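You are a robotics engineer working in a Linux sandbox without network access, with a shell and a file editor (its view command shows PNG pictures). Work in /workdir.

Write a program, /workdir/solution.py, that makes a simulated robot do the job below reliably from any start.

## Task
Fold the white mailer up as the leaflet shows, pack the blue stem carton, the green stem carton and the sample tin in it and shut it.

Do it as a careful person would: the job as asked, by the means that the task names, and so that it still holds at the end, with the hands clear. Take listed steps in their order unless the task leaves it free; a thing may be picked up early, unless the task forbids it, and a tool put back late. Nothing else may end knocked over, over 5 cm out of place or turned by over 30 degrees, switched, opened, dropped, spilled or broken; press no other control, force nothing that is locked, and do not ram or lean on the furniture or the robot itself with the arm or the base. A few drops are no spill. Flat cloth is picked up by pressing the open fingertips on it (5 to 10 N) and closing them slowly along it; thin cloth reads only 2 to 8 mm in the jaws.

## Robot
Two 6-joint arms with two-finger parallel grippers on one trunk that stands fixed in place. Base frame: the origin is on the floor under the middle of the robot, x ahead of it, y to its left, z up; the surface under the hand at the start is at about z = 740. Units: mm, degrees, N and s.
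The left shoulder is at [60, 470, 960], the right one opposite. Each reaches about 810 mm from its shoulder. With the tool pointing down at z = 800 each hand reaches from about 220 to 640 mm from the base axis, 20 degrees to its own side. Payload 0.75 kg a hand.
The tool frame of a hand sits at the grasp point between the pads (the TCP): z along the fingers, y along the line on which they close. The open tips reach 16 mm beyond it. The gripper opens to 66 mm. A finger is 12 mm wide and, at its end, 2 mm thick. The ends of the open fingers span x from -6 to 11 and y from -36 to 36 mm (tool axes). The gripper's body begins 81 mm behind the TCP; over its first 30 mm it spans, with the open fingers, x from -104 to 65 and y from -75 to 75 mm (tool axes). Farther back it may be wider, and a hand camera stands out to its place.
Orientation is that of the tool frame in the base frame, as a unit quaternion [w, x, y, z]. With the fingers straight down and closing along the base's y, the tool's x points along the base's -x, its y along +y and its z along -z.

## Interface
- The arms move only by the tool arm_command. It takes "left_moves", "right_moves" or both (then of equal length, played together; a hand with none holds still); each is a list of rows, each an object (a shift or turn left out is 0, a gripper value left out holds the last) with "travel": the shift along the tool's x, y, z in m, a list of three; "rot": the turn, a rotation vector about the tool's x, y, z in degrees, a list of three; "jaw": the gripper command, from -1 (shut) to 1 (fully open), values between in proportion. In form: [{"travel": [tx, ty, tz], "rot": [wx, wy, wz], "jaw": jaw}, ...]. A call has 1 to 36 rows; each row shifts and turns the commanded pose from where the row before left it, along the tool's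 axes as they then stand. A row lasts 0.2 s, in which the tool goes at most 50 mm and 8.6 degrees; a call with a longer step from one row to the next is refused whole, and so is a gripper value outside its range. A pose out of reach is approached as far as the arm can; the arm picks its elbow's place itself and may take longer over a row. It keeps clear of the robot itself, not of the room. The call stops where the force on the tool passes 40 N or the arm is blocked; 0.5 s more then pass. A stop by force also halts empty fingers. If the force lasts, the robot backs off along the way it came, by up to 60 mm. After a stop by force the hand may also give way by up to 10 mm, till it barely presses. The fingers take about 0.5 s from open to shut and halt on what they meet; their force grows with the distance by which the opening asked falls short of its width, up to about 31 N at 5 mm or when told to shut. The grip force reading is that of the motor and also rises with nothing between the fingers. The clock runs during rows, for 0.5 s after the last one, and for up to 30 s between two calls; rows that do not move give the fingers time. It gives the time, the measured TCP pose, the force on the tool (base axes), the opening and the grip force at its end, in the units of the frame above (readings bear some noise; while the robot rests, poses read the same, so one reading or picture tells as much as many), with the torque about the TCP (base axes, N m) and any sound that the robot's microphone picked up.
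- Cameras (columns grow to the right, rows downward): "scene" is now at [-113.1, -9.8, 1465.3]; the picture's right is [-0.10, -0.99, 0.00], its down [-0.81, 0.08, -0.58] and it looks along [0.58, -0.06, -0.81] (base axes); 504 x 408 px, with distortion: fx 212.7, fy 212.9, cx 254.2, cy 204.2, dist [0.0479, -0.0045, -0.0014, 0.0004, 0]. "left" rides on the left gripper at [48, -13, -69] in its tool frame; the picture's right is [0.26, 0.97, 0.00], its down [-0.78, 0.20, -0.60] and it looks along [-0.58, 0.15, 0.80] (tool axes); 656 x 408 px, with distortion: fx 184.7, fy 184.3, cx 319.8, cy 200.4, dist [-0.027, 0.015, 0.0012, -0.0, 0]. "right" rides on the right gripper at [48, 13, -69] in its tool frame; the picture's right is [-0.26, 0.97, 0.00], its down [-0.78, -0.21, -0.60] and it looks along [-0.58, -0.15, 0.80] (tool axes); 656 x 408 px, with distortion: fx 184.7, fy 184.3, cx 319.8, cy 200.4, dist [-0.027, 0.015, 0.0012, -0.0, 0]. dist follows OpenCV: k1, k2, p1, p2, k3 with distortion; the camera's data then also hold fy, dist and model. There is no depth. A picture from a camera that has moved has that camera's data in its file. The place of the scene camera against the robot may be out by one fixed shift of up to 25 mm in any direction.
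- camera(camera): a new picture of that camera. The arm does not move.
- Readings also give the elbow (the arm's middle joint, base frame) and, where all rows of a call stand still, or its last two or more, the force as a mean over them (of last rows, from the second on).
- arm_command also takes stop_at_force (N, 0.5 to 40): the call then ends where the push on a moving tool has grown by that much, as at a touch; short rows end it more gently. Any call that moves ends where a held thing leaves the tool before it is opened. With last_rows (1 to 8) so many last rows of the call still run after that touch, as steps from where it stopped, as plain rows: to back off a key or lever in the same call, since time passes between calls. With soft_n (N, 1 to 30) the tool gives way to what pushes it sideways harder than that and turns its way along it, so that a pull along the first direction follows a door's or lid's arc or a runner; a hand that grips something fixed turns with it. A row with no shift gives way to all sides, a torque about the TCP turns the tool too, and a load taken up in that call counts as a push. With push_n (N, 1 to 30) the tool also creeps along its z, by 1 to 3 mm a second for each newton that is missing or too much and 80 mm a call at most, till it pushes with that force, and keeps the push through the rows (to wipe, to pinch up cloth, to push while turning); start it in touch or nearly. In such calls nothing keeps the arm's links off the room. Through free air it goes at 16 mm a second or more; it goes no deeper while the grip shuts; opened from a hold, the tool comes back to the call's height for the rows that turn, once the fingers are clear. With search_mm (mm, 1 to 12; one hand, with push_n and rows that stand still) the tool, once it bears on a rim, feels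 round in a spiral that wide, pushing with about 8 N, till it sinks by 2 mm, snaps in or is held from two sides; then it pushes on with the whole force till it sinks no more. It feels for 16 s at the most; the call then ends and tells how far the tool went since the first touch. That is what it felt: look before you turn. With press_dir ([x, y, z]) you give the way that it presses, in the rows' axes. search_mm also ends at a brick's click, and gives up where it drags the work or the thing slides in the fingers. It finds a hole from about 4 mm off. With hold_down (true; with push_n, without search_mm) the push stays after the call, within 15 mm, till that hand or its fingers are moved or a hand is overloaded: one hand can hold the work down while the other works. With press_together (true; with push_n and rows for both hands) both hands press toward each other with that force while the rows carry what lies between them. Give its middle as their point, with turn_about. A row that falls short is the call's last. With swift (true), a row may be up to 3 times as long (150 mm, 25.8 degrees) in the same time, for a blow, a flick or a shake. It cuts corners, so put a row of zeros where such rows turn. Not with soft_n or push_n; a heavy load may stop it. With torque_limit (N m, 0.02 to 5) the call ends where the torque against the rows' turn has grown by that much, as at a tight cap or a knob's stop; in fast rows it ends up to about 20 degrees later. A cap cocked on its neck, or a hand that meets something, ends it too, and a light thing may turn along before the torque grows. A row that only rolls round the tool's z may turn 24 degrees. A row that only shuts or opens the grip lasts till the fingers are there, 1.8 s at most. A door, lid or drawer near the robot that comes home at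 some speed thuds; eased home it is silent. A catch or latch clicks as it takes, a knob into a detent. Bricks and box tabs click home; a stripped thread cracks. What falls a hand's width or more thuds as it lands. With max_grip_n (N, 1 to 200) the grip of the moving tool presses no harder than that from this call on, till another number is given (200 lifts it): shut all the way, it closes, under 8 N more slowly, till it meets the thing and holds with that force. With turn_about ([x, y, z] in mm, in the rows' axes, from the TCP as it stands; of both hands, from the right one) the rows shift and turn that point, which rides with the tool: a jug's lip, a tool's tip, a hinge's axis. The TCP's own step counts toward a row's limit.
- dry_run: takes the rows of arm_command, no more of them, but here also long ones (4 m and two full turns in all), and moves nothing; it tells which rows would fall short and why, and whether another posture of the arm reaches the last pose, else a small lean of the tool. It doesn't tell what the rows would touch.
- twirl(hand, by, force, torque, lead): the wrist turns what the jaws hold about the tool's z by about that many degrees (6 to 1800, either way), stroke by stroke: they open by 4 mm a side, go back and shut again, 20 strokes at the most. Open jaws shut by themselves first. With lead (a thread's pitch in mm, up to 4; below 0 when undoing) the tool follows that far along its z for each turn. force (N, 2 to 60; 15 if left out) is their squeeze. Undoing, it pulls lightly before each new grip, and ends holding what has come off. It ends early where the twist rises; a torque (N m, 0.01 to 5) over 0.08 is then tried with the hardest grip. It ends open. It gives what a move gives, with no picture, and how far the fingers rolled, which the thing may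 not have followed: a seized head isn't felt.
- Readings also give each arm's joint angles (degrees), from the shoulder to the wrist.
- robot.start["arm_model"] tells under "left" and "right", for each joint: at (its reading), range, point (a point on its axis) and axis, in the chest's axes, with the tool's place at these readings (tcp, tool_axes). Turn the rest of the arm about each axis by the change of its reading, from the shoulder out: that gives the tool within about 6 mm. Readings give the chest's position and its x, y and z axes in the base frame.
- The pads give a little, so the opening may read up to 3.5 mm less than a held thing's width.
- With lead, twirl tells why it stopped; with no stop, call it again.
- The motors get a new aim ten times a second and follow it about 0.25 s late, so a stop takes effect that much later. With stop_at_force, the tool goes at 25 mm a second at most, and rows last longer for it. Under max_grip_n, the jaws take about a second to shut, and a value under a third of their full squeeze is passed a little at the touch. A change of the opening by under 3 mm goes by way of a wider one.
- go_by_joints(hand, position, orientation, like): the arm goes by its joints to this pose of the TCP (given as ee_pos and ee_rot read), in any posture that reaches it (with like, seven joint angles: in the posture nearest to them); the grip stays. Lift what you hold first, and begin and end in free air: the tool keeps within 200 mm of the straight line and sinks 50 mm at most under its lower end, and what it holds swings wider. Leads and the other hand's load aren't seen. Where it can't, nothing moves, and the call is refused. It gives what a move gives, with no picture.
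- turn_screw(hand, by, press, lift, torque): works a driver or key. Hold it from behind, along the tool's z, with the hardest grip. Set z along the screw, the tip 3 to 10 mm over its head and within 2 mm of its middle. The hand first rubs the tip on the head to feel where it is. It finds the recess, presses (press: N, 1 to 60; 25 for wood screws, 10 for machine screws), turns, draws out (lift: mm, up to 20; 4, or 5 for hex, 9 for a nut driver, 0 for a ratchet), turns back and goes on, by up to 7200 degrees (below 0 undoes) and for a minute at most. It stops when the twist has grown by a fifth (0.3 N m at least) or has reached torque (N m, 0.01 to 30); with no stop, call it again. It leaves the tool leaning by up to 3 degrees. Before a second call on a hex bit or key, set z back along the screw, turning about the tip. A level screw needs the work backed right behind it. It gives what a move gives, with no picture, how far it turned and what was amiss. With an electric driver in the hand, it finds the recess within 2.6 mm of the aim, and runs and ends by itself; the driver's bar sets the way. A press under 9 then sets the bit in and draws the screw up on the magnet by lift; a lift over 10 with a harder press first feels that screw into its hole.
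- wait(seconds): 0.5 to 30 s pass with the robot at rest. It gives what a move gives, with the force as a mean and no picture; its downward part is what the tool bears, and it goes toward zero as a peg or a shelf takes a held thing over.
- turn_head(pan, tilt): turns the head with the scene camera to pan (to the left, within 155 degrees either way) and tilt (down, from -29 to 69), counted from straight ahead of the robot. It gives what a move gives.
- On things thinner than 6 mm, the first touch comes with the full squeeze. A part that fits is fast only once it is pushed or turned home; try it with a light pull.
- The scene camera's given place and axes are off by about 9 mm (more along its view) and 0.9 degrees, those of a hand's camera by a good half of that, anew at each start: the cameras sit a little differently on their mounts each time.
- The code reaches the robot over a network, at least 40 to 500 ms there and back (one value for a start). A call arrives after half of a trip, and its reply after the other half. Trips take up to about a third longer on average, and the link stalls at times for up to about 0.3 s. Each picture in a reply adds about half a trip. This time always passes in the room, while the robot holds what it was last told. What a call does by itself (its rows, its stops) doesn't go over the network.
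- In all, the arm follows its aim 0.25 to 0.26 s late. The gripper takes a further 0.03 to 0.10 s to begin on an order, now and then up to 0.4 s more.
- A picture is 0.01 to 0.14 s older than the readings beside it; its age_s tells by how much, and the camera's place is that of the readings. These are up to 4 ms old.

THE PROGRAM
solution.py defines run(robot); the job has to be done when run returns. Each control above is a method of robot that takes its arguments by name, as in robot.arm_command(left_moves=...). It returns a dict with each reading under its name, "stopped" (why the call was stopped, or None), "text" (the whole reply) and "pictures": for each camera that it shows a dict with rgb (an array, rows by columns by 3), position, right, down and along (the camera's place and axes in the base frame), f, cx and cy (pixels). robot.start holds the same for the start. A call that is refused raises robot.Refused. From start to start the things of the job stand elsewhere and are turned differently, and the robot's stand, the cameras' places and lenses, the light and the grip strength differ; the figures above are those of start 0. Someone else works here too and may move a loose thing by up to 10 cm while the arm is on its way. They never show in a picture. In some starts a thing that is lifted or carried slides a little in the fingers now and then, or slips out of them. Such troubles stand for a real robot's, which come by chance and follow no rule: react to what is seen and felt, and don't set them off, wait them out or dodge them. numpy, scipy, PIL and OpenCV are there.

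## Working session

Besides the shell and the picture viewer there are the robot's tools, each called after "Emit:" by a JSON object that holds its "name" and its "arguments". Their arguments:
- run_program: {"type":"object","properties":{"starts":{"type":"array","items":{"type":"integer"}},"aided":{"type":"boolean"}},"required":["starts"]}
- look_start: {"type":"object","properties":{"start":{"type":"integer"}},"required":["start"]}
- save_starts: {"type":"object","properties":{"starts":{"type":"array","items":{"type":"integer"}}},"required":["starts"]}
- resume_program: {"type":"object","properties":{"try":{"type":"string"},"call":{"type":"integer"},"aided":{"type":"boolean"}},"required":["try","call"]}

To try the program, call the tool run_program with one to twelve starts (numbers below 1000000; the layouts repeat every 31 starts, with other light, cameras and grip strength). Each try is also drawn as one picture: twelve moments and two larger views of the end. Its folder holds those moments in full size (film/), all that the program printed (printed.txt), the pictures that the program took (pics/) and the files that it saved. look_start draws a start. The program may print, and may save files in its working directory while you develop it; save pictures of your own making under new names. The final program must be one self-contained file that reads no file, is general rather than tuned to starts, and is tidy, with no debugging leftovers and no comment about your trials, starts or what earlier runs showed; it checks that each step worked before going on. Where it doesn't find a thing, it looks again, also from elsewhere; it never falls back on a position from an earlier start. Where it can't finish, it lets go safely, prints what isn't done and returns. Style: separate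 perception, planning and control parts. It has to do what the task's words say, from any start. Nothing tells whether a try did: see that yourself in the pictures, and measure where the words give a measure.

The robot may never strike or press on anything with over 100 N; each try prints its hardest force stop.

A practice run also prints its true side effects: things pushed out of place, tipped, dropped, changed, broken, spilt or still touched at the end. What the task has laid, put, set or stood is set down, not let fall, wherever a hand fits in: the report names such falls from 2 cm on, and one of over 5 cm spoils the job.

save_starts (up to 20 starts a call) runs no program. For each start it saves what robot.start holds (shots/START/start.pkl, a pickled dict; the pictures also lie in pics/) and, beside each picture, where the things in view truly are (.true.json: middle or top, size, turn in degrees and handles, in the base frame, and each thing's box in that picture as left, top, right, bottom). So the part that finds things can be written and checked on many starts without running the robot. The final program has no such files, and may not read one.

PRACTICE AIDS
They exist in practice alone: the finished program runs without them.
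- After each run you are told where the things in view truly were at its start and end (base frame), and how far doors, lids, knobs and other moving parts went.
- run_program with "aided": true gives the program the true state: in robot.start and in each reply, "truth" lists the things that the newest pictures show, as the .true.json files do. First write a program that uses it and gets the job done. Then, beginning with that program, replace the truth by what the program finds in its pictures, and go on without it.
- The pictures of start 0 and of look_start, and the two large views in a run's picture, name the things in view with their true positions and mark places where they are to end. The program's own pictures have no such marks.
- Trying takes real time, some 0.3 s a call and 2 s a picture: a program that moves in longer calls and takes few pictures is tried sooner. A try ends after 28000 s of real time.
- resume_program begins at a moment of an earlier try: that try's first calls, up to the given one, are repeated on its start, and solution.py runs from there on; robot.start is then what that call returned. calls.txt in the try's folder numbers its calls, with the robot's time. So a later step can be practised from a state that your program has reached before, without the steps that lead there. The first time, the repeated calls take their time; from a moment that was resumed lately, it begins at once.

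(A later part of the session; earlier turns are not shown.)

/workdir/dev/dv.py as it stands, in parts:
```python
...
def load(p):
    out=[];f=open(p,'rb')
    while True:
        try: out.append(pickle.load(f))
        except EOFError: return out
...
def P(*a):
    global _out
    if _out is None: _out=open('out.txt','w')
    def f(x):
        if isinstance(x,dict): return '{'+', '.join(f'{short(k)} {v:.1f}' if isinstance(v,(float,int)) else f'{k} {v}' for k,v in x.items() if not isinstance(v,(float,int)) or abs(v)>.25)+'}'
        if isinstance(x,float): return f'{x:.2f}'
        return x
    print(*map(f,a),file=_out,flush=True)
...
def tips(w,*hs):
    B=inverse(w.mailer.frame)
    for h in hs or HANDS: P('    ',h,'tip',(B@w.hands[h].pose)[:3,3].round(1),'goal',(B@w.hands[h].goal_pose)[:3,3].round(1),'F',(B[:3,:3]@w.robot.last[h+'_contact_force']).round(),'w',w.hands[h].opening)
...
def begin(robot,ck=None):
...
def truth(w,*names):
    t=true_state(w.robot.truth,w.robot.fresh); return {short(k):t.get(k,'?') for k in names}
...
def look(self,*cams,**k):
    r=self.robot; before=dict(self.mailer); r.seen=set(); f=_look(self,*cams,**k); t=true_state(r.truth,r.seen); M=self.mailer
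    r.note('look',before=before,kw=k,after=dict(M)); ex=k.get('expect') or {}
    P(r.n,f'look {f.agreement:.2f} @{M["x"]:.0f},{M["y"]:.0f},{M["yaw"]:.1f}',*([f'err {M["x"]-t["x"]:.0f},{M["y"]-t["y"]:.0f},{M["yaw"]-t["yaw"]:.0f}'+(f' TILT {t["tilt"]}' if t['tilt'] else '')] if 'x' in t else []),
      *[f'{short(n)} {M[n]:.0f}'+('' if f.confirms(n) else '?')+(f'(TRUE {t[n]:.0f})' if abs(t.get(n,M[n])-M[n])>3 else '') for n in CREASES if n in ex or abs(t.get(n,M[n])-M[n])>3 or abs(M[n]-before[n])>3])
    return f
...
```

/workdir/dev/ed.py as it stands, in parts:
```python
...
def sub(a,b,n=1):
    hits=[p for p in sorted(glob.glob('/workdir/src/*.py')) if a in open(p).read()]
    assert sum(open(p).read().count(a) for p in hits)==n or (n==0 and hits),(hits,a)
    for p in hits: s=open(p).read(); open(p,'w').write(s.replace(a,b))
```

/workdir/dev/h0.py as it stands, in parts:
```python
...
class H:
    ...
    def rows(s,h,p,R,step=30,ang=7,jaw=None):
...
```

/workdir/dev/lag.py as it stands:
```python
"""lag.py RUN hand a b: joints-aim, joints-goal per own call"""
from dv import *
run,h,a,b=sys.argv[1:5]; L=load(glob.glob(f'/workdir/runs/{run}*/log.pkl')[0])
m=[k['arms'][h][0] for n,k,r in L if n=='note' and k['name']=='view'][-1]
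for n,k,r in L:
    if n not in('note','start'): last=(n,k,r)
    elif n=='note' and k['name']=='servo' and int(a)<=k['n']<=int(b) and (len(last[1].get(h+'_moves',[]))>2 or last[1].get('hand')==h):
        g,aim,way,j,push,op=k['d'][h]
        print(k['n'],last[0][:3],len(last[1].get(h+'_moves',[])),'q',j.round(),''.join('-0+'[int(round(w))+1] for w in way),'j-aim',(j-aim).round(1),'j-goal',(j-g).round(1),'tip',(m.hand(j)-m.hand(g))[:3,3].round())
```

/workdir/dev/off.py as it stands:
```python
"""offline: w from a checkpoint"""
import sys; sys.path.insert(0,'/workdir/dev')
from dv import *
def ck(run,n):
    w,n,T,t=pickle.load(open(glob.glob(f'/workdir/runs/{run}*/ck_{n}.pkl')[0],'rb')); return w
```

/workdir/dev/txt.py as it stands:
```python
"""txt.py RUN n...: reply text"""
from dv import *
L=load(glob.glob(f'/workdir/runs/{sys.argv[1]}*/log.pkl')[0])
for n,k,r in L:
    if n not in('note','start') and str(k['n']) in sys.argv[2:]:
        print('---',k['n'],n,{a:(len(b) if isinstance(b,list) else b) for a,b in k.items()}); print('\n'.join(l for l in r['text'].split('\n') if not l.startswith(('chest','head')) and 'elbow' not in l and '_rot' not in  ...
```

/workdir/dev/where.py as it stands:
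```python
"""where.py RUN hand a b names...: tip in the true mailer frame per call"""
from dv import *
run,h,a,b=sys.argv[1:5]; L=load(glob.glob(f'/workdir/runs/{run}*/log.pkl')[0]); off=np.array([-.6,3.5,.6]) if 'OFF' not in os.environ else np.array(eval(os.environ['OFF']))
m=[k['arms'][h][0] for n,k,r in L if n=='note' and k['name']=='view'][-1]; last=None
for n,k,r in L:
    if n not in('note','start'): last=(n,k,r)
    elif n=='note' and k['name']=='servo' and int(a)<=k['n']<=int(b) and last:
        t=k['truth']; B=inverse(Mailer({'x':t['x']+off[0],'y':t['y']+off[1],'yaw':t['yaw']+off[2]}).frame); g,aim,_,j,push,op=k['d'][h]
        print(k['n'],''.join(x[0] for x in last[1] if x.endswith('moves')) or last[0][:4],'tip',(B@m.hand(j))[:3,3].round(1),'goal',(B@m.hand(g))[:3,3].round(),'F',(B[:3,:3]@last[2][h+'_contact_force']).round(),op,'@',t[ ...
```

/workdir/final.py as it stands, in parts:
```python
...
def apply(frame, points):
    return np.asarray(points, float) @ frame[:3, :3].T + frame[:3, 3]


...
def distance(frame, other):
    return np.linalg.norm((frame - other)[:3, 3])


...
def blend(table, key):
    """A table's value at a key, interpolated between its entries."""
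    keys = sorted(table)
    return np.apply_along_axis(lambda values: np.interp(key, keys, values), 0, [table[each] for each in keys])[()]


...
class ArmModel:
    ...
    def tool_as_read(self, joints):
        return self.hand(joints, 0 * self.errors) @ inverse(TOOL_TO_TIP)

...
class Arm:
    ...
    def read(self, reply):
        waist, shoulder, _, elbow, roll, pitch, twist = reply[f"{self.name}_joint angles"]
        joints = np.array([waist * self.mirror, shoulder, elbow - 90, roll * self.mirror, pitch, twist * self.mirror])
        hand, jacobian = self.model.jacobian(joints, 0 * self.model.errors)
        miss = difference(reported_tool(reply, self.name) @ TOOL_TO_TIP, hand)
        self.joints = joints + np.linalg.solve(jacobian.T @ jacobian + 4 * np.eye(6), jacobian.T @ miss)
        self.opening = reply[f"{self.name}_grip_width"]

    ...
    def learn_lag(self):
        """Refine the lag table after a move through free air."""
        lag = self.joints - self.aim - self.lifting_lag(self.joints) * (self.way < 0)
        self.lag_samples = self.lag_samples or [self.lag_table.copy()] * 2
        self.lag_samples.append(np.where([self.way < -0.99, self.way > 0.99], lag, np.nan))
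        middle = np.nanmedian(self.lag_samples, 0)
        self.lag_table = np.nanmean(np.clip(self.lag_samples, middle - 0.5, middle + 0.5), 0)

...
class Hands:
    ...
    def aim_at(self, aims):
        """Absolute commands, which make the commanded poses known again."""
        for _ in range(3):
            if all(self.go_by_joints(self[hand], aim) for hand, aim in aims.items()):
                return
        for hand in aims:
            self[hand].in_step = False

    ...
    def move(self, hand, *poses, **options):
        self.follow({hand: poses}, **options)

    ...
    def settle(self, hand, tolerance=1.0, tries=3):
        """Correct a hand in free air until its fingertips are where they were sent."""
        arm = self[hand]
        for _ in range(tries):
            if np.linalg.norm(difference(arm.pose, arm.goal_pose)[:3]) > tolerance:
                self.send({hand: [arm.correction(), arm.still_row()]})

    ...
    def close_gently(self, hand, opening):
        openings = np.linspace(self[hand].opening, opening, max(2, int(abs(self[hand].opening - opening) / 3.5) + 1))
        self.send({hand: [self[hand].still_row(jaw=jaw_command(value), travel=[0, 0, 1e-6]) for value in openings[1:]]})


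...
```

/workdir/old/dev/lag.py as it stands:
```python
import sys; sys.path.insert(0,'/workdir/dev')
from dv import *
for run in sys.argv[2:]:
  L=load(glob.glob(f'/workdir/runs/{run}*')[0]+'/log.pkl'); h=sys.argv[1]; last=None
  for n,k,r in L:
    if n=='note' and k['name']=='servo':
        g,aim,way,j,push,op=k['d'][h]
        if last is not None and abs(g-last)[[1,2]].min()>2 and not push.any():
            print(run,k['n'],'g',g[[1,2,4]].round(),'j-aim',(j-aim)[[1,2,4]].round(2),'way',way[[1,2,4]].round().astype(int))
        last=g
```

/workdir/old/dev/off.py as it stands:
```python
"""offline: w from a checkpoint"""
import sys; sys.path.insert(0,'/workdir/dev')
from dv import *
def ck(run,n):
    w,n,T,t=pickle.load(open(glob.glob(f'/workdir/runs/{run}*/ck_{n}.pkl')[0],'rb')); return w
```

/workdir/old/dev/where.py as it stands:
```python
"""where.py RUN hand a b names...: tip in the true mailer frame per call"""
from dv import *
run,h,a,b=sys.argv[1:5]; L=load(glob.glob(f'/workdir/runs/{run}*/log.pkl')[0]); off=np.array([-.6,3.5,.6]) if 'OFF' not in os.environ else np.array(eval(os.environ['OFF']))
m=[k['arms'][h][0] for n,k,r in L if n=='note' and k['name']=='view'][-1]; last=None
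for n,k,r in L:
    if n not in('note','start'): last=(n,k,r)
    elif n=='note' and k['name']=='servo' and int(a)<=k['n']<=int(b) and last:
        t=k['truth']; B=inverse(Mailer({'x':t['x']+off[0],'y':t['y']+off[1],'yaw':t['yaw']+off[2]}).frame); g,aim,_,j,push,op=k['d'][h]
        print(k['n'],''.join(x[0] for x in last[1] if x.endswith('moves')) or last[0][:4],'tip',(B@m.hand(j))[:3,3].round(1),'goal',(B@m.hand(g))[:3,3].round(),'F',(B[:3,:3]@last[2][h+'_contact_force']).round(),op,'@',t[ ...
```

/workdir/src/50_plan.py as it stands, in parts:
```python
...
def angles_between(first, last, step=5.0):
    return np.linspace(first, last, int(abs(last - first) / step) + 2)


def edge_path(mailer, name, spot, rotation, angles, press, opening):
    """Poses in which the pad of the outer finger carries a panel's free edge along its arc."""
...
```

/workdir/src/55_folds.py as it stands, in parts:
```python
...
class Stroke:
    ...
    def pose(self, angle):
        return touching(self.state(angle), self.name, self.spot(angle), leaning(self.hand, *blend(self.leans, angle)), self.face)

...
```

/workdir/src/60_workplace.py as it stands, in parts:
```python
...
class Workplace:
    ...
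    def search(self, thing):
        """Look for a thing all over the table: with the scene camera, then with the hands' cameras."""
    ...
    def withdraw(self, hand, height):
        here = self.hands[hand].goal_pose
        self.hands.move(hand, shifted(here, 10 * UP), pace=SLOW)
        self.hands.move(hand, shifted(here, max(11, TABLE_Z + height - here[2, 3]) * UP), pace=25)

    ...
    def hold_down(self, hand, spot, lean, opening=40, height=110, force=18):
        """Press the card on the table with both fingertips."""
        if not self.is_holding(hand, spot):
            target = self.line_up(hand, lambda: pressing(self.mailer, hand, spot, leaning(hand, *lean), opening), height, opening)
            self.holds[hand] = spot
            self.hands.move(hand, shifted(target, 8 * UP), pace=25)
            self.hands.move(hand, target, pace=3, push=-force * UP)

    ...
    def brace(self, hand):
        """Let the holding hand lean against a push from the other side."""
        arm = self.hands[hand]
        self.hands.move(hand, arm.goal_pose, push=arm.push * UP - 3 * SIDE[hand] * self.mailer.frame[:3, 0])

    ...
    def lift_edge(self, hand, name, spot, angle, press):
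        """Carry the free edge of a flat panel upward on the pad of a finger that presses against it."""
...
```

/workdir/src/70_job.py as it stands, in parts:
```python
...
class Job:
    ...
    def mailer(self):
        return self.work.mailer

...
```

```bash
cd /workdir/dev; cat > t33.py <<'E'
from dv import *
for d in sorted(glob.glob('/workdir/runs/068_*')):
    f=max(glob.glob(d+'/ck_*.pkl'),key=lambda p:int(p.split('_')[-1][:-4])); job=pickle.load(open(f,'rb'))[0]
    for h in HANDS:
        S=np.array(job.hands[h].lag_samples); r=np.nanmean(S-S[0],1)[2:]
        print(d[-8:],h[0],len(r),' | '.join(' '.join(f'{v:4.1f}' for v in np.nanmean(p,0)) for p in np.array_split(r,4)))
E
python3 t33.py 2>/dev/null; python3 - <<'E'
from dv import *
L=load('/workdir/runs/068_start56/log.pkl')
for n,k,r in L:
    if n=='arm_command' and k['n']==349: print(k['left_moves'][:4],k['left_moves'][20:22]); print(r['text'])
E
```

```text
start110 l 37  0.0 -0.1  0.4 -0.1 -0.1  0.2 | -0.0 -0.1  0.1 -0.1 -0.2  0.2 |  0.0 -0.0  0.0 -0.3 -0.0  0.2 |  0.0 -0.1  0.4 -0.0 -0.2  0.1
start110 r 42  0.0 -0.1  0.4 -0.1 -0.3  0.0 | -0.0 -0.3  0.5  0.0 -0.3 -0.4 |  0.1 -0.5  0.7 -0.1 -0.9 -0.1 |  0.0 -0.4  0.7 -0.1 -0.3 -0.3
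start112 l 24  0.1 -0.0  0.0 -0.0  0.0  0.2 | -0.0 -0.1  0.2 -0.2 -0.0  0.1 | -0.0 -0.3  0.4 -0.3 -0.3  0.3 | -0.0 -0.1  0.4 -0.1 -0.3  0.0
start112 r 35 -0.0 -0.3  0.6  0.0 -0.4 -0.1 | -0.1 -0.2  0.2 -0.4 -0.1  0.1 | -0.1 -0.0 -0.7 -0.4  0.5  0.2 | -0.0 -0.1  0.3 -0.0 -0.2 -0.3
_start51 l 19 -0.0  0.0  0.1 -0.1 -0.0  0.3 |  0.0  0.0  0.2  0.0 -0.0  0.1 | -0.1 -0.0  0.2  0.2 -0.1 -0.3 |  0.1 -0.1  0.1 -0.1 -0.0  0.2
_start51 r 38 -0.0  0.1 -0.1 -0.0 -0.1  0.0 | -0.0 -0.0  0.1 -0.1  0.1 -0.1 | -0.1  0.1 -0.5 -0.3  0.3  0.5 | -0.1  0.2 -0.4 -0.2  0.3  0.5
_start52 l 35  0.0 -0.2  0.5 -0.1 -0.1  0.3 | -0.0 -0.2  0.3 -0.1 -0.2  0.2 | -0.1 -0.3  0.4  0.0 -0.3 -0.1 |  0.2 -0.1  0.5 -0.0 -0.4 -0.1
_start52 r 39 -0.1 -0.0  0.1 -0.1 -0.0  0.1 | -0.1 -0.2  0.4  0.1 -0.2 -0.4 | -0.1 -0.0  0.3  0.0 -0.3 -0.5 | -0.3  0.3 -0.1 -0.3 -0.3 -0.3
_start53 l 38  0.0  0.0  0.1  0.0 -0.1  0.1 | -0.1 -0.1  0.1  0.1 -0.1 -0.1 | -0.2 -0.1  0.2 -0.1  0.1 -0.2 | -0.1 -0.1  0.2  0.0 -0.3 -0.0
_start53 r 45 -0.1  0.0  0.3 -0.0 -0.2 -0.2 |  0.1 -0.2  0.5  0.2 -0.4 -0.2 |  0.1  0.0  0.4  0.4 -0.5 -0.5 |  0.2 -0.2  0.5 -0.1 -0.4 -0.2
_start54 l 33  0.0  0.2 -0.1 -0.2 -0.1  0.1 |  0.1  0.1  0.0 -0.3 -0.1  0.1 | -0.0  0.1 -0.2  0.0 -0.2 -0.2 | -0.2  0.2 -0.1 -0.0 -0.1 -0.3
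_start54 r 38 -0.1 -0.3  0.6 -0.2 -0.3 -0.1 | -0.2 -0.4  0.5 -0.4 -0.1 -0.2 | -0.3 -0.3  0.6 -0.2 -0.2 -0.7 | -0.2 -0.5  0.5 -0.9 -0.3 -0.5
_start55 l 35 -0.0 -0.1  0.3 -0.1 -0.2  0.1 |  0.1 -0.1  0.2 -0.1  0.0 -0.0 | -0.1 -0.1  0.3  0.2 -0.1 -0.0 | -0.1 -0.1  0.5  0.3 -0.3  0.1
_start55 r 40 -0.0 -0.0  0.2 -0.2 -0.2  0.2 |  0.1 -0.3  0.0 -0.3 -0.1  0.3 |  0.6 -0.2  0.3 -0.3 -0.5  0.4 |  0.5 -0.2  0.6 -0.1 -0.6 -0.2
_start56 l 32  0.0  0.1  0.1 -0.0 -0.1  0.2 | -0.0 -0.0  0.2  0.1 -0.1 -0.0 | -0.1 -0.1  0.1  0.0 -0.2  0.0 | -0.1 -0.6 -0.5 -0.5  0.7  1.6
_start56 r 30 -0.0 -0.0  0.2 -0.2 -0.1  0.1 | -0.1 -0.2  0.6 -0.2 -0.3 -0.1 |  0.0 -0.4  0.5 -0.2 -0.3 -0.2 |  0.1 -0.5  0.5 -0.0 -0.5 -0.3
_start57 l 18 -0.0  0.0  0.2 -0.3 -0.1  0.2 | -0.1  0.1  0.2 -0.2 -0.1  0.2 |  0.0  0.0  0.1 -0.2  0.0  0.2 |  0.1 -2.9 -0.2 -0.1  0.4  0.2
_start57 r 25 -0.0  0.0  0.1 -0.0 -0.1  0.1 | -0.1  0.0  0.6 -0.4 -0.2  0.1 | -0.0  0.5  0.8 -0.5 -0.2  0.2 |  0.0  0.2  1.3 -0.4 -0.6  0.1
_start58 l 32 -0.1 -0.3  0.6  0.1 -0.2  0.1 |  0.0 -0.0  0.5 -0.2 -0.3  0.1 | -0.1 -0.4  0.5 -0.5 -0.1  0.3 | -0.1  0.1 -0.2 -0.1  0.1 -0.4
_start58 r 38  0.1 -0.1  0.4 -0.1 -0.3  0.1 | -0.1 -0.3  0.4  0.0 -0.3 -0.1 | -0.1 -0.3  0.7 -0.2 -0.3  0.4 | -0.1 -0.4  0.9 -0.2 -0.5  0.0
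[{'travel': [-0.006190799199997457, -0.007726090954957666, -0.018083594177670876], 'rot': [0.9932012773392059, -1.590379273875759, 0.3409278693499289]}, {'travel': [-0.001149363347858241, -0.0011088268061988664, -0.002682177805413971], 'rot': [0.013912035400348929, -0.22237952392334914, 0.12701646056462448]}, {'travel': [-0.0010301222087138627, -0.0015857079606713587, -0.0027134019055679347], 'rot': [0.14618687933311264, -0.18020070499166052, 0.0221575178346023]}, {'travel': [-0.0004207905297199659, -0.0009369921560168262, -0.0018441045894966237], 'rot': [0.04254580621295275, -0.05756982087331128, 0.02806277924449136]}] [{'travel': [-5.516521324028645e-05, -0.0008114884418610062, -0.0015025323475471167], 'rot': [0.0037155929768128444, -2.3052534407157753e-05, -0.004401353179586382]}, {'travel': [-5.519063610967123e-05, -0.0008114288167562069, -0.0015025726190651767], 'rot': [0.0037008900178726995, -3.2209040557904084e-05, -0.004425578841017272]}]
time: 804.3
left_ee_pos: [407.7, 158.0, 821.5]
left_ee_rot: [0.015, 0.035, 0.993, -0.108]
left_contact_force: [4.1, -2.1, -7.0]
left_torque: [-0.03, 0.12, 0.0]
left_grip_width: 44.1
left_grasp_force: 0.0
left_joint angles: [38.1, 28.5, 0.0, 98.1, 12.6, 45.4, 25.8]
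left_elbow: [213.9, 349.1, 1195.0]
right_ee_pos: [367.6, -110.0, 821.0]
right_ee_rot: [-0.167, 0.677, 0.697, 0.171]
right_contact_force: [-2.6, -4.7, 20.3]
right_torque: [0.11, -0.68, -0.14]
right_grip_width: 47.5
right_grasp_force: 0.1
right_joint angles: [40.9, 26.6, 0.0, 106.2, 38.3, 34.5, 99.6]
right_elbow: [201.9, -347.0, 1202.0]
left joints allow a turn about the tool's z of: [200.0, -150.0]
chest position: [-0.3, -0.1, 960.0]
chest axes: [[1.0, 0.0, 0.0003], [0.0, 1.0, 0.0], [-0.0003, 0.0, 1.0]]
head pan, tilt: [-10.1, 52.0]
stops so far: 1, the hardest at 40 N
```

```bash
cd /workdir/dev; OFF=0,0,0 python3 where.py 068_start110 right 102 108 "right back ear" back | cut -c1-170;  OFF=0,0,0 python3 where.py 068_start110 right 134 141 "right front ear" front | cut -c1-170; grep -n "look" ../runs/068_start110/out.txt | sed -n 7,12p; ls ../old ../ck; ls ../dev
```

```text
102 r tip [107.8  76.   12.7] goal [108.  77.  14.] F [-3.  4.  4.] 66.1 @ 383.0 -6.0 -90.0 0 0.0 0.0
103 r tip [108.7  75.1   6.3] goal [108.  77.   6.] F [ 4. -6. 10.] 65.7 @ 383.0 -6.0 -90.0 0 0.0 0.0
104 r tip [117.5  75.3   3.2] goal [109.  75.   6.] F [ 8. -5. 13.] 38.8 @ 383.0 -6.0 -89.0 0 -0.0 0.0
105 r tip [106.7  77.6  33.3] goal [99. 75. 30.] F [10. -6. -4.] 39.1 @ 384.0 -6.0 -89.0 0 36.8 0.0
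106 r tip [98.4 75.8 36.5] goal [99. 75. 30.] F [ 2. -3. -5.] 65.7 @ 384.0 -6.0 -89.0 0 12.8 0.0
107 r tip [98.3 75.4 41. ] goal [99. 75. 40.] F [ 2. -1. -7.] 65.7 @ 384.0 -6.0 -89.0 0 12.8 0.0
108 r tip [98.7 75.1 70. ] goal [99. 75. 68.] F [ 2. -3. -7.] 65.7 @ 384.0 -6.0 -89.0 0 12.8 0.0
134 r tip [107.1 -73.   14.4] goal [107. -73.  14.] F [-3.  1.  5.] 65.7 @ 384.0 -7.0 -89.0 0 0.0 0.1
135 r tip [108.3 -73.7   6.4] goal [107. -73.   6.] F [ 1. -0. 13.] 66.1 @ 384.0 -7.0 -89.0 0 0.0 0.1
136 r tip [115.8 -73.2   3.4] goal [107. -73.   6.] F [10. -1. 16.] 39.5 @ 384.0 -7.0 -89.0 0 -0.0 0.0
137 r tip [110.1 -73.   24.9] goal [ 97. -73.  30.] F [20. -9. -3.] 40.7 @ 384.0 -7.0 -89.0 0 26.0 0.1
138 r tip [ 97.3 -71.8  31.3] goal [ 97. -73.  30.] F [ 1. -0. -7.] 65.7 @ 384.0 -7.0 -89.0 0 6.7 0.1
139 r tip [ 96.1 -71.2  40.8] goal [ 97. -73.  40.] F [-1. -0. -7.] 65.7 @ 384.0 -7.0 -89.0 0 6.7 0.1
140 r tip [ 96.9 -73.1  68.1] goal [ 97. -73.  68.] F [ 2. -2. -9.] 65.7 @ 384.0 -7.0 -89.0 0 6.7 0.1
19:101 look 0.98 @385,-8,-90.0 err 2,-2,0
20:109 look 0.96 @388,-7,-88.7 err 4,-1,0 Rbe 12
21:122 look 0.86 @387,-7,-88.9 err 3,-1,0 back 49 Rbe 14
23:128 look 0.98 @386,-7,-89.0 err 3,-2,-0
24:133 look 0.94 @386,-9,-89.1 err 2,-2,-0
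25:141 look 0.95 @387,-8,-89.3 err 3,-1,-0 Rfe 5
../ck:
solution_066.py

../old:
30_vision_057.py
dev
src
R.pkl
Ts.pkl
__pycache__
cal_005_start0.pkl
cal_005_start21.pkl
cam0.py
drift.py
dry.py
dv.py
ed.py
feat.npy
force.py
h0.py
hist.py
it.py
lag.py
le.py
lk.py
looks.py
mkset.py
mont.py
off.py
opt.py
reach.py
rect.py
resync.py
servo.py
set
set2
sl.py
stub.py
t1.py
t10.py
t11.py
t12.py
t13.py
t14.py
t15.py
t16.py
t2.py
t20.py
t21.py
t22.py
t3.py
t30.py
t31.py
t32.py
t33.py
t4.py
t5.py
t6.py
t7.py
t8.py
t9.py
tip.py
txt.py
v1.py
v2.py
v3.py
vs.py
vset.py
where.py
```

```bash
cd /workdir; cat dev/stub.py; cat > solution.py <<'E'
import sys; sys.path.insert(0,'/workdir/dev')
from dv import *
def run(robot):
    job,label=begin(robot,('068_start51',92)); w=job.work; H=w.hands
    w.hold_down("left",(5,5),(27,-55,125),force=15.5); w.brace("left")
    send=H.send
    def chunks(rows,**o):
        (h,r),=rows.items()
        if len(r)>12 and w.hands[h].push[2]==1:
            for a,b in ((0,1),(1,2),(2,3),(3,5),(5,8),(8,99)):
                send({h:r[a:b]},**o); tips(w,h); P(truth(w,'right back ear','back','x','y','yaw'))
        else:
            send(rows,**o); tips(w,h)
    H.send=chunks
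    for i in range(2):
        w.lift_edge("right","right back ear",(135.1,75),44,11); w.withdraw("right",70); w.look("right",expect={"right back ear":(-1,8,30)})
        if w.mailer["right back ear"]>3: break
E
```

```text
import sys; sys.path.insert(0,'/workdir/dev')
from dv import *
def run(robot): go(robot,ck=(),attempts=3)
```

Emit:
{"name": "resume_program", "arguments": {"try": "068_start51", "call": 92, "aided": true}}

```text
start 51: the program ran to its end; ended at 245 s after 38 calls; force stops 1, the hardest at 40 N; side effects: stem mailer is still touched; picture: runs/069_start51/film.png
truly, at the start (base frame, mm): white mailer middle [356.0, -157.0, 741.0], turned -98.0 degrees; blue stem carton middle [471.0, 147.0, 749.0], turned -23.0 degrees; white mailer inside top [360.0, -158.0, 743.0], turned -98.0 degrees; green stem carton middle [339.0, -438.0, 749.0], turned 26.0 degrees; sample tin middle [472.0, -399.0, 748.0], turned -89.0 degrees; white mailer left front ear middle [288.0, -37.0, 741.0], turned to -0.0 degrees (shut 90.0, open 0.0); white mailer left outer wall middle [373.0, -38.0, 741.0], turned to -0.0 degrees (shut 90.0, open 0.0); white mailer left wall top middle [378.0, -4.0, 741.0], turned to 0.0 degrees (shut 90.0, open 0.0); white mailer front wall middle [272.0, -145.0, 741.0], turned to 0.0 degrees (shut 90.0, open 0.0); white mailer left inner wall middle [383.0, 30.0, 741.0], turned to 0.0 degrees (shut 90.0, open 0.0); white mailer left back ear middle [455.0, -62.0, 741.0], turned to 0.0 degrees (shut 90.0, open 0.0); white mailer back wall middle [441.0, -169.0, 741.0], turned to -0.0 degrees (shut 90.0, open 0.0); white mailer right inner wall middle [329.0, -344.0, 741.0], turned to 0.0 degrees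 (shut 90.0, open 0.0); white mailer right front ear middle [257.0, -253.0, 741.0], turned to -0.0 degrees (shut 90.0, open 0.0); white mailer right wall top middle [334.0, -310.0, 741.0], turned to 0.0 degrees (shut 90.0, open 0.0); white mailer right outer wall middle [339.0, -276.0, 741.0], turned to -0.0 degrees (shut 90.0, open 0.0)
truly, at the end (base frame, mm): white mailer middle [386.0, -6.0, 741.0], turned -87.0 degrees; blue stem carton middle [555.0, 178.0, 749.0], turned 1.0 degrees; white mailer inside top [390.0, -6.0, 743.0], turned -87.0 degrees; green stem carton middle [339.0, -438.0, 749.0], turned 26.0 degrees; sample tin middle [472.0, -399.0, 748.0], turned -89.0 degrees; white mailer right back ear middle [475.0, -110.0, 749.0], turned to 18.4 degrees (shut 90.0, open 0.0); white mailer front wall middle [301.0, -11.0, 742.0], turned to 0.2 degrees (shut 90.0, open 0.0); white mailer back wall middle [471.0, -2.0, 741.0], turned to 0.0 degrees (shut 90.0, open 0.0); white mailer left outer wall middle [380.0, 113.0, 742.0], turned to 0.3 degrees (shut 90.0, open 0.0); white mailer right outer wall middle [392.0, -126.0, 742.0], turned to 0.1 degrees (shut 90.0, open 0.0); white mailer right wall top middle [393.0, -161.0, 742.0], turned to 0.1 degrees (shut 90.0, open 0.0); white mailer left front ear middle [297.0, 98.0, 742.0], turned to 0.2 degrees (shut 90.0, open 0.0); white mailer right lid wing middle [560.0, -98.0, 742.0], turned to 0.1 degrees (shut 90.0, open 0.0); white mailer left back ear middle [465.0, 106.0, 742.0], turned to 0.0 degrees (shut 90.0, open 0.0); white mailer right inner wall middle [395.0, -195.0, 742.0], turned to -0.1 degrees (shut 90.0, open 0.0); white mailer left wall top middle [378.0, 148.0, 742.0], turned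 to -0.0 degrees (shut 90.0, open 0.0)
truly, parts that move: white mailer left front ear turns from 90 (shut) to 0 (open) degrees: -0 at the start, -0 to 0.2 on the way, 0.2 at the end; white mailer left outer wall turns from 90 (shut) to 0 (open) degrees: -0 at the start, -0.1 to 0.3 on the way, 0.3 at the end; white mailer left wall top turns from 90 (shut) to 0 (open) degrees: 0 at the start, 0 to 0.1 on the way, -0 at the end; white mailer front wall turns from 90 (shut) to 0 (open) degrees: 0 at the start, 0 to 0.2 on the way, 0.2 at the end; white mailer left inner wall turns from 90 (shut) to 0 (open) degrees: 0 at the start, 0 to 0.1 on the way, 0 at the end; white mailer left back ear turns from 90 (shut) to 0 (open) degrees: 0 at the start, 0 to 0 on the way, 0 at the end; white mailer back wall turns from 90 (shut) to 0 (open) degrees: -0 at the start, -0 to -0 on the way, 0 at the end; white mailer right inner wall turns from 90 (shut) to 0 (open) degrees: 0 at the start, -0.2 to 0 on the way, -0.1 at the end
```

```bash
cd /workdir; ./o | cut -c1-150
```

```text
== /workdir/runs/069_start51
95 look 0.99 @384,-11,-90.0 err 2,-5,-1
     right tip [106.4  74.5  85.4] goal [105.8  75.   85.6] F [ 10. -13.  -0.] w 65.90
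100 look 0.97 @384,-12,-90.0 err 1,-5,-1
     right tip [106.   74.5  14.9] goal [105.8  75.   13.6] F [-2.  3.  5.] w 65.90
     right tip [107.8  74.3   6.1] goal [105.8  75.    5.6] F [-3.  6. 13.] w 65.90
     right tip [114.6  76.1   2.9] goal [105.8  75.    5.6] F [ 2.  2. 10.] w 39.40
     right tip [114.4  76.2   3.1] goal [95.5 75.1 30. ] F [ 17. -14.   4.] w 40.00
{x 383.0, y -7.0, yaw -89.0}
     right tip [114.5  76.6   3.9] goal [95.5 75.1 30. ] F [ 2.  6. -9.] w 40.00
{Rbe 0.5, x 384.0, y -7.0, yaw -89.0}
     right tip [114.1  77.3   6.8] goal [95.5 75.1 30. ] F [ 7. -1. -8.] w 40.00
{Rbe 3.6, x 384.0, y -7.0, yaw -89.0}
     right tip [114.   77.3   9.3] goal [95.5 75.1 30. ] F [ 7. -1. -8.] w 40.00
{Rbe 6.8, x 384.0, y -7.0, yaw -89.0}
     right tip [112.8  78.1  15.2] goal [95.5 75.1 30. ] F [ 8. -2. -7.] w 40.00
{Rbe 13.2, x 384.0, y -7.0, yaw -89.0}
     right tip [94.5 75.6 33. ] goal [95.5 75.1 30. ] F [ 1. -0. -7.] w 38.60
{Rbe 1.1, x 384.0, y -7.0, yaw -89.0}
     right tip [94.1 75.7 34.4] goal [95.5 75.1 30. ] F [-3.  4. -6.] w 65.90
     right tip [94.  75.4 42.4] goal [95.5 75.1 40. ] F [-3.  3. -8.] w 65.90
     right tip [94.9 74.  69.8] goal [95.5 75.1 68.5] F [-0. -0. -8.] w 65.90
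113 look 0.98 @386,-12,-89.3 err 2,-5,-0 Rbe 1
     right tip [106.5  75.8  88.2] goal [105.6  75.   85.7] F [-11.  13.  -5.] w 65.90
115 look 0.97 @385,-12,-89.3 err 1,-5,-0
     right tip [106.3  75.6  16. ] goal [105.6  75.   13.7] F [-1.  2.  4.] w 65.90
     right tip [107.9  73.1   6.1] goal [105.6  75.    5.7] F [ 10. -12.   8.] w 65.90
STOP 118 stopped in row 7 (left hand): the force on the tool passed its limit at 40 N (the readings are 
     right tip [114.   75.5   2.8] goal [105.6  75.    5.7] F [ 2.  4. 12.] w 39.20
     right tip [113.8  75.5   3. ] goal [95.3 75.1 29.1] F [ 16. -15.   5.] w 39.40
{Rbe 1.3, x 385.0, y -7.0, yaw -88.0}
     right tip [113.8  76.    3.6] goal [95.3 75.1 29.1] F [ 3.  5. -8.] w 39.40
{Rbe 1.7, x 385.0, y -7.0, yaw -88.0}
     right tip [113.7  76.5   5.3] goal [95.3 75.1 29.1] F [ 7. -1. -8.] w 39.40
{Rbe 3.6, x 385.0, y -7.0, yaw -88.0}
     right tip [113.4  77.    8.1] goal [95.3 75.1 29.1] F [ 6.  1. -8.] w 39.40
{Rbe 6.6, x 385.0, y -7.0, yaw -88.0}
     right tip [112.5  77.6  13.3] goal [95.3 75.1 29.1] F [ 7. -2. -8.] w 39.20
{Rbe 12.6, x 385.0, y -6.0, yaw -87.0}
     right tip [98.7 78.5 31.6] goal [95.3 75.1 29.1] F [ 3.  0. -7.] w 38.10
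{Rbe 45.1, x 386.0, y -6.0, yaw -87.0}
     right tip [94.5 76.4 33.2] goal [95.3 75.1 29.1] F [-5.  6. -7.] w 65.90
     right tip [93.9 76.8 41.2] goal [95.3 75.  39.1] F [-7.  8. -6.] w 65.90
     right tip [95.5 74.4 68.5] goal [95.3 75.1 68.5] F [ 0. -1. -8.] w 65.90
130 look 0.97 @387,-12,-88.0 err 1,-6,-1 Rbe 18
02:19:50
```

```bash
cd /workdir/dev; python3 txt.py 068_start57 100 101 | cut -c1-200; python3 lag.py 068_start57 left 95 101 | cut -c1-200; for r in 51 54 58 110; do echo $r; python3 - <<E
from dv import *
L=load('/workdir/runs/068_start$r/log.pkl')
import re
t=open('/workdir/runs/068_start$r/out.txt').read(); a=int(re.search(r'# (\d+) raise the back',t)[1]); b=int(re.search(r'# (\d+) raise the front',t)[1])
for s in (a,b): print(' '.join(f"{k['n']}{''.join(x[0] for x in k if x.endswith('moves'))}{np.round(r['left_contact_force']).astype(int).tolist()}".replace(' ','') for n,k,r in L if n=='arm_command' and s+4<=k['n']<s+19))
E
done
```

```text
--- 100 arm_command {'left_moves': 1, 'n': 100}
time: 219.8
left_ee_pos: [379.1, 9.4, 757.4]
left_contact_force: [-8.7, 18.1, 21.2]
left_torque: [-0.27, -0.16, -0.16]
left_grip_width: 40.0
left_grasp_force: 0.2
left_joint angles: [58.9, 44.6, 0.0, 85.5, -21.5, 28.6, -137.6]
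right_ee_pos: [377.6, -165.0, 810.1]
right_contact_force: [2.0, 1.7, -5.1]
right_torque: [0.08, -0.1, -0.05]
right_grip_width: 29.9
right_grasp_force: 0.1
right_joint angles: [43.1, 23.5, 0.0, 110.4, 3.0, 31.7, -0.2]
left joints allow a turn about the tool's z of: [40.0, -310.0]
--- 101 arm_command {'right_moves': 12, 'n': 101}
time: 223.6
left_ee_pos: [379.4, 7.9, 757.7]
left_contact_force: [1.3, -1.8, 0.6]
left_mean force: [1.13, -2.29, -0.04]
left_torque: [-0.08, -0.03, -0.01]
left_grip_width: 40.0
left_grasp_force: 0.1
left_joint angles: [58.9, 44.6, 0.0, 85.5, -21.9, 28.2, -137.0]
right_ee_pos: [454.4, -129.1, 835.8]
right_contact_force: [-14.8, -10.6, 1.3]
right_mean force: [-14.55, -9.74, 1.08]
right_torque: [0.15, -0.3, 0.01]
right_grip_width: 66.0
right_grasp_force: 0.0
right_joint angles: [36.1, 37.6, 0.0, 78.5, 14.6, 59.0, 32.5]
right joints allow a turn about the tool's z of: [140.0, -200.0]
95 arm 34 q [-59.  33.  -7.  14.  42. 147.] -+-+++ j-aim [ 0.2  0.4  0.5 -0.2  0.1  0.1] j-goal [ 0.1  0.  -0.2  0.   0.3  0.2] tip [1. 0. 1.]
98 arm 5 q [-59.  44.  -4.  20.  29. 139.] -+0+-- j-aim [ 0.1  0.1  0.5 -0.7  0.2  0.6] j-goal [-0.  -0.3  0.3 -0.5 -0.1  0.4] tip [-1.  0.  1.]
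99 arm 3 q [-59.  45.  -4.  22.  28. 137.] -+-+-- j-aim [ 0.  -1.9 -0.1  0.5 -0.  -0. ] j-goal [-0.1 -0.4  0.5  0.1  0.4 -0.2] tip [-2.  2.  1.]
51
96l[1,-3,4] 97l[-3,3,21] 98l[-10,18,22] 99r[-8,16,22] 101r[-8,14,22] 102r[-8,13,22] 103r[-6,12,21] 104r[-1,2,22] 105r[0,3,22] 106r[-1,2,21] 107r[-1,2,22] 109r[-1,3,21]
230l[4,-6,-4] 233l[-5,6,5] 234l[-4,6,22] 235l[-7,13,24] 236r[-7,11,22] 238r[-7,10,23] 239r[-6,11,22] 240r[-6,10,21] 241r[-3,10,22] 242r[-5,10,21] 243r[-4,9,21] 244r[-4,10,22]
54
100l[0,1,4] 101l[0,-1,22] 102l[-3,5,22] 103r[-3,6,21] 105r[-3,5,21] 106r[-3,4,19] 107r[-4,6,19] 108r[-3,6,20] 109r[-3,4,20] 110r[-3,5,19] 111r[-3,5,19] 113r[-2,5,20] 114r[-2,4,19]
131l[4,-2,3] 134l[-9,10,5] 135l[3,-2,17] 136l[2,3,17] 137r[1,3,18] 139r[0,3,18] 140r[1,4,16] 141r[0,5,18] 142r[-1,5,18] 143r[0,5,18] 144r[-1,5,17] 145r[0,5,18]
58
92l[-4,8,6] 93l[-7,13,20] 94l[-2,3,20] 95r[-3,5,21] 97r[-3,4,21] 98r[-2,4,20] 99r[-3,6,21] 100r[-3,5,20] 101r[-3,5,20] 102r[-2,6,21] 103r[-3,6,20] 105r[-2,5,20] 106r[-3,5,19]
124l[4,-4,5] 127l[-10,11,7] 128l[-9,10,22] 129l[-13,15,22] 130r[-9,13,21] 132r[-9,12,22] 133r[-8,11,21] 134r[-4,8,20] 135r[-3,8,21] 136r[-4,9,21] 137r[-4,8,21] 138r[-4,8,21]
110
97l[-1,2,4] 98l[0,-2,23] 99l[-7,11,20] 100r[-3,7,20] 102r[-4,6,20] 103r[-2,6,19] 104r[-2,6,19] 105r[-2,5,19] 106r[-2,6,19] 107r[-2,5,20] 108r[-2,6,18] 110r[-2,5,20] 111r[-2,5,19]
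126l[10,-10,-4] 129l[-9,8,6] 130l[0,3,22] 131l[-1,5,18] 132r[-1,7,20] 134r[-1,5,20] 135r[-7,9,20] 136r[-6,9,19] 137r[-4,8,21] 138r[-3,9,19] 139r[-4,7,20] 140r[-3,8,20]
```

```bash
cd /workdir/dev; cat > hf.py <<'E'
"""hf.py RUN hand a b: force on a hand per call"""
from dv import *
run,h,a,b=sys.argv[1:5]; L=load(glob.glob(f'/workdir/runs/{run}*/log.pkl')[0])
print(' '.join(f"{k['n']}{''.join(x[0] for x in k if x.endswith('moves')) or n[0]}{np.round(r[h+'_contact_force']).astype(int).tolist()}z{r[h+'_ee_pos'][2]-740:.1f}".replace(' ','') for n,k,r in L if n not in('note','start','camera') and int(a)<=k['n']<=int(b)))
E
python3 hf.py 068_start57 left 168 182; python3 hf.py 068_start57 left 229 243; python3 txt.py 068_start57 174 175 | cut -c1-200;  python3 - <<'E'
from dv import *
L=load('/workdir/runs/068_start57/log.pkl')
for n,k,r in L:
    if n=='arm_command' and k['n'] in(99,100,101): print(k['n'],[{a:np.round(b,4).tolist() for a,b in m.items()} for m in (k.get('left_moves') or k['right_moves'])[:3]]); print([l for l in r['text'].split('\n') if l.startswith(('stop','chest'))], r['stopped'])
E
```

```text
169l[-6,10,1]z157.1 172l[-2,5,4]z55.7 173l[-2,2,4]z22.2 174l[-1,2,3]z22.8 175r[-3,5,4]z22.5 177r[-3,3,3]z22.4 178r[-2,4,2]z22.3 179r[-2,4,4]z22.1 180r[-2,3,1]z21.6 181r[-2,2,2]z21.5 182r[-2,3,3]z21.4
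230l[-5,10,1]z154.5 233l[-2,6,3]z53.6 234l[2,-2,4]z22.9 235l[-6,10,5]z21.9 236r[-4,9,4]z22.0 238r[-3,8,4]z21.9 239r[-3,8,3]z21.8 240r[-4,5,5]z21.7 241r[-2,4,3]z21.4 242r[-2,4,3]z21.2 243r[-2,4,3]z21.1
--- 174 arm_command {'left_moves': 1, 'n': 174}
time: 346.2
left_ee_pos: [375.6, 9.4, 762.8]
left_contact_force: [-1.0, 1.6, 3.3]
left_torque: [0.25, 0.02, 0.01]
left_grip_width: 40.0
left_grasp_force: 0.1
left_joint angles: [59.6, 43.7, 0.0, 86.4, -24.0, 28.9, -132.9]
right_ee_pos: [377.6, -165.3, 805.1]
right_contact_force: [1.7, 2.7, -4.8]
right_torque: [0.07, -0.08, 0.01]
right_grip_width: 29.9
right_grasp_force: 0.1
right_joint angles: [43.5, 24.2, 0.0, 110.3, 1.5, 31.4, 5.4]
left joints allow a turn about the tool's z of: [40.0, -310.0]
--- 175 arm_command {'right_moves': 11, 'n': 175}
time: 349.4
left_ee_pos: [375.0, 9.0, 762.5]
left_contact_force: [-3.0, 5.3, 3.5]
left_mean force: [-2.53, 4.81, 2.87]
left_torque: [0.03, -0.04, -0.02]
left_grip_width: 40.0
left_grasp_force: 0.0
left_joint angles: [59.6, 43.7, 0.0, 86.3, -23.8, 28.9, -132.9]
right_ee_pos: [453.2, -124.5, 838.6]
right_contact_force: [-5.8, -3.6, 3.1]
right_mean force: [-12.03, -8.41, 1.36]
right_torque: [-0.19, 0.18, 0.14]
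right_grip_width: 66.0
right_grasp_force: 0.1
right_joint angles: [36.4, 37.8, 0.0, 77.6, 15.1, 59.7, 30.5]
right joints allow a turn about the tool's z of: [140.0, -200.0]
99 [{'travel': [-0.0088, -0.0022, 0.0078], 'rot': [0.4701, -1.0855, -0.012]}, {'travel': [-0.0084, -0.0021, 0.0077], 'rot': [0.462, -1.046, -0.0175]}, {'travel': [-0.0084, -0.0022, 0.0077], 'rot': [0.4701, -1.0472, -0.0151]}]
['chest position: [-0.4, 0.0, 960.0]', 'chest axes: [[1.0, 0.0, 0.0003], [0.0, 1.0, -0.0001], [-0.0003, 0.0001, 1.0]]'] None
100 [{'travel': [0.0028, 0.0042, -0.0019], 'rot': [-0.5472, 0.5959, 0.1049]}]
['chest position: [-0.4, 0.1, 960.0]', 'chest axes: [[1.0, 0.0, 0.0003], [0.0, 1.0, -0.0002], [-0.0003, 0.0002, 1.0]]'] None
101 [{'travel': [-0.0019, -0.0051, 0.013], 'rot': [-0.4994, 2.7001, 5.6286], 'jaw': 1.0}, {'travel': [-0.0106, -0.0011, -0.0009], 'rot': [-0.6068, 0.8002, 4.7561]}, {'travel': [-0.0104, -0.0002, -0.0013], 'rot': [-0.6405, 0.8366, 4.6919]}]
['chest position: [-0.1, -0.1, 960.0]', 'chest axes: [[1.0, 0.0, 0.0], [0.0, 1.0, 0.0], [0.0, 0.0, 1.0]]'] None
```

```bash
cd /workdir/dev; cat > t34.py <<'E'
from dv import *
import re
for d in sorted(sum((glob.glob(f'/workdir/runs/{p}*') for p in sys.argv[1:]),[])):
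    if not os.path.exists(d+'/log.pkl'): continue
    if not os.path.exists(d+'/slim.pkl'):
        rec=[]
        for n,k,r in load(d+'/log.pkl'):
            if n not in('note','start'): last=(n,k,{a:b for a,b in r.items() if a not in('pictures','truth')})
            elif n=='note' and k['name']=='servo': rec.append((last,k))
            elif n=='note' and k['name']=='view': ms={h:k['arms'][h][0] for h in HANDS}
        pickle.dump((rec,ms),open(d+'/slim.pkl','wb'))
    rec,ms=pickle.load(open(d+'/slim.pkl','rb')); out=[]; mx=[]; ratio=[]
    for i,((n,k,r),s) in enumerate(rec):
        for h in HANDS:
            g,aim,_,j,push,op=s['d'][h]; F=np.array(r[h+'_contact_force']); p=np.linalg.norm(push)
            gap=distance(ms[h].tool_as_read(aim),ms[h].tool_as_read(j))
            if h+'_moves' not in k: mx.append((round(gap),s['n'],h[0]))
            if p>=10 and h+'_moves' not in k and n=='arm_command':
                ratio.append(-F@push/p/p)
                if -F@push/p<0.5*p: out.append(f'{s["n"]}{h[0]}{"S" if r["stopped"] else ""}:{-F@push/p:.0f}/{p:.0f}')
    print(d[-12:],' '.join(out[:8]),'gaps',sorted(mx)[-1],'ratio',np.percentile(ratio,(2,50,98)).round(2))
E
python3 t34.py 066 068
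```

```text
068_start110 374rS:4/25 400rS:4/25 gaps (407, 1, 'l') ratio [0.68 1.06 1.35]
068_start112 98lS:6/16 101lS:3/13 339lS:2/18 372lS:4/18 gaps (403, 1, 'l') ratio [0.49 1.32 1.68]
/068_start51 133lS:5/16 gaps (428, 1, 'l') ratio [1.07 1.26 1.49]
/068_start52 95lS:6/16 580lS:3/25 gaps (381, 1, 'l') ratio [0.7  0.95 1.68]
/068_start53 115lS:3/16 411rS:2/25 gaps (399, 1, 'l') ratio [0.68 1.01 1.45]
/068_start54  gaps (412, 1, 'l') ratio [0.62 0.86 1.34]
/068_start55 614lS:3/25 gaps (381, 1, 'l') ratio [0.73 0.97 1.51]
/068_start56 110lS:4/16 gaps (416, 1, 'l') ratio [0.77 1.12 1.41]
/068_start57 101l:0/16 103l:-2/16 104l:-1/16 105l:0/16 106l:-0/16 107l:-0/16 108l:-1/16 109l:1/16 gaps (401, 1, 'l') ratio [-0.05  0.08  0.31]
/068_start58 569lS:3/25 gaps (407, 1, 'l') ratio [0.67 0.88 1.4 ]
```

```bash
cd /workdir/dev; cat ed.py; python3 - <<'E'
from ed import sub
sub('''    return [pose(apply(frame, edge - press * outward) - rotation @ corner, rotation) for frame in frames]''',
'''    return [pose(apply(frame, edge - press * outward) - rotation @ corner, rotation) for frame, press in zip(frames, presses)]''')
sub("def edge_path(mailer, name, spot, rotation, angles, press, opening):","def edge_path(mailer, name, spot, rotation, angles, presses, opening):")
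sub('''    def lift_edge(self, hand, name, spot, angle, press):
        """Carry the free edge of a flat panel upward on the pad of a finger that presses against it."""
        def beside():
            return edge_path(self.mailer, name, spot, rotation, [self.mailer[name]], -3, FULL_OPENING)[0]
''','''    def lift_edge(self, hand, name, spot, presses):
        """Carry the free edge of a flat panel upward on the pad of a finger that presses against it.

        The table gives, against the panel's angle, how far beyond the edge the finger is aimed.
        """
        def beside():
            return edge_path(self.mailer, name, spot, rotation, [self.mailer[name]], [-3], FULL_OPENING)[0]
''')
sub('''        self.hands.move(hand, start, pace=2.5, push=-2 * UP)
        opening = FULL_OPENING - 2 * (press + 3)
        self.hands.close_gently(hand, opening)
        angles = angles_between(self.mailer[name] + 5, angle)
        self.hands.move(hand, *edge_path(self.mailer, name, spot, rotation, angles, press, opening), pace=2, push=UP)
''','''        self.hands.settle(hand, 2.5, 2)
        self.hands.move(hand, start, pace=2.5, push=-2 * UP)
        opening = FULL_OPENING - 2 * (presses[0] + 3)
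        self.hands.close_gently(hand, opening)
        angles = angles_between(self.mailer[name] + 5, max(presses))
        path = edge_path(self.mailer, name, spot, rotation, angles, [blend(presses, angle) for angle in angles], opening)
        self.hands.move(hand, *path, pace=2, push=UP)
''')
# resync
sub('''        if arm.in_step:
            arm.learn_lag()
        else:
            arm.in_step = True
            self.aim_at({hand: arm.aim})
''','''        self.aim_at({hand: arm.aim})
''')
E
grep -n "in_step" ../src/*.py; cat resync.py | head -30
```

```text
import glob
def sub(a,b,n=1):
    hits=[p for p in sorted(glob.glob('/workdir/src/*.py')) if a in open(p).read()]
    assert sum(open(p).read().count(a) for p in hits)==n or (n==0 and hits),(hits,a)
    for p in hits: s=open(p).read(); open(p,'w').write(s.replace(a,b))
../src/40_control.py:34:        self.in_step = True  # whether the robot's commanded pose is known to be the aim
../src/40_control.py:155:            self[hand].in_step = False
../src/40_control.py:165:            arm.in_step = False
import sys; sys.path.insert(0,'/workdir/dev')
from off import *
W=ck('035',179)
def data(runs,h):
    X=[];Y=[];G=[];N=[];m=W.hands[h].model
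    for run in runs:
      for f in glob.glob(f'/workdir/runs/{run}*/log.pkl'):
        last=None
        for n,k,r in load(f):
            if r and 'left_ee_pos' in r: last=(n,r)
            if n=='note' and k['name']=='servo' and last[0] in('arm_command','wait'):
                goal,aim,way,j,push,op=k['d'][h]; r=last[1]; T,J=m.jacobian(j,0*m.errors)
                F=np.array(r[h+'_contact_force']); tq=np.array(r[h+'_torque'])+np.cross((np.array(r[h+'_ee_pos'])-T[:3,3])/1000,F)
                X.append(-(J[:3].T@F/RAD/1000+J[3:].T@tq)); Y.append(aim-j); G.append(m.weight_torques(j)); N.append((run,k['n'],bool(r['stopped'])))
    return np.array(X),np.array(Y),np.array(G),N
if __name__=='__main__':
  for h in HANDS:
    X,Y,G,N=data(sys.argv[1:],h); ok=~np.array([n[2] for n in N]); print(h,len(X))
    for i in range(6):
        A=np.c_[X[:,i],G[:,i],np.ones(len(X))]; c=np.linalg.lstsq(A[ok],Y[ok,i],rcond=1e-4)[0]; e=Y[:,i]-A@c
        print(i,'K',round(1/c[0],2),'g',round(c[1],3),'c',round(c[2],3),'sd',Y[:,i].std().round(3),'->',e[ok].std().round(3),'stop',e[~ok].round(2))
```

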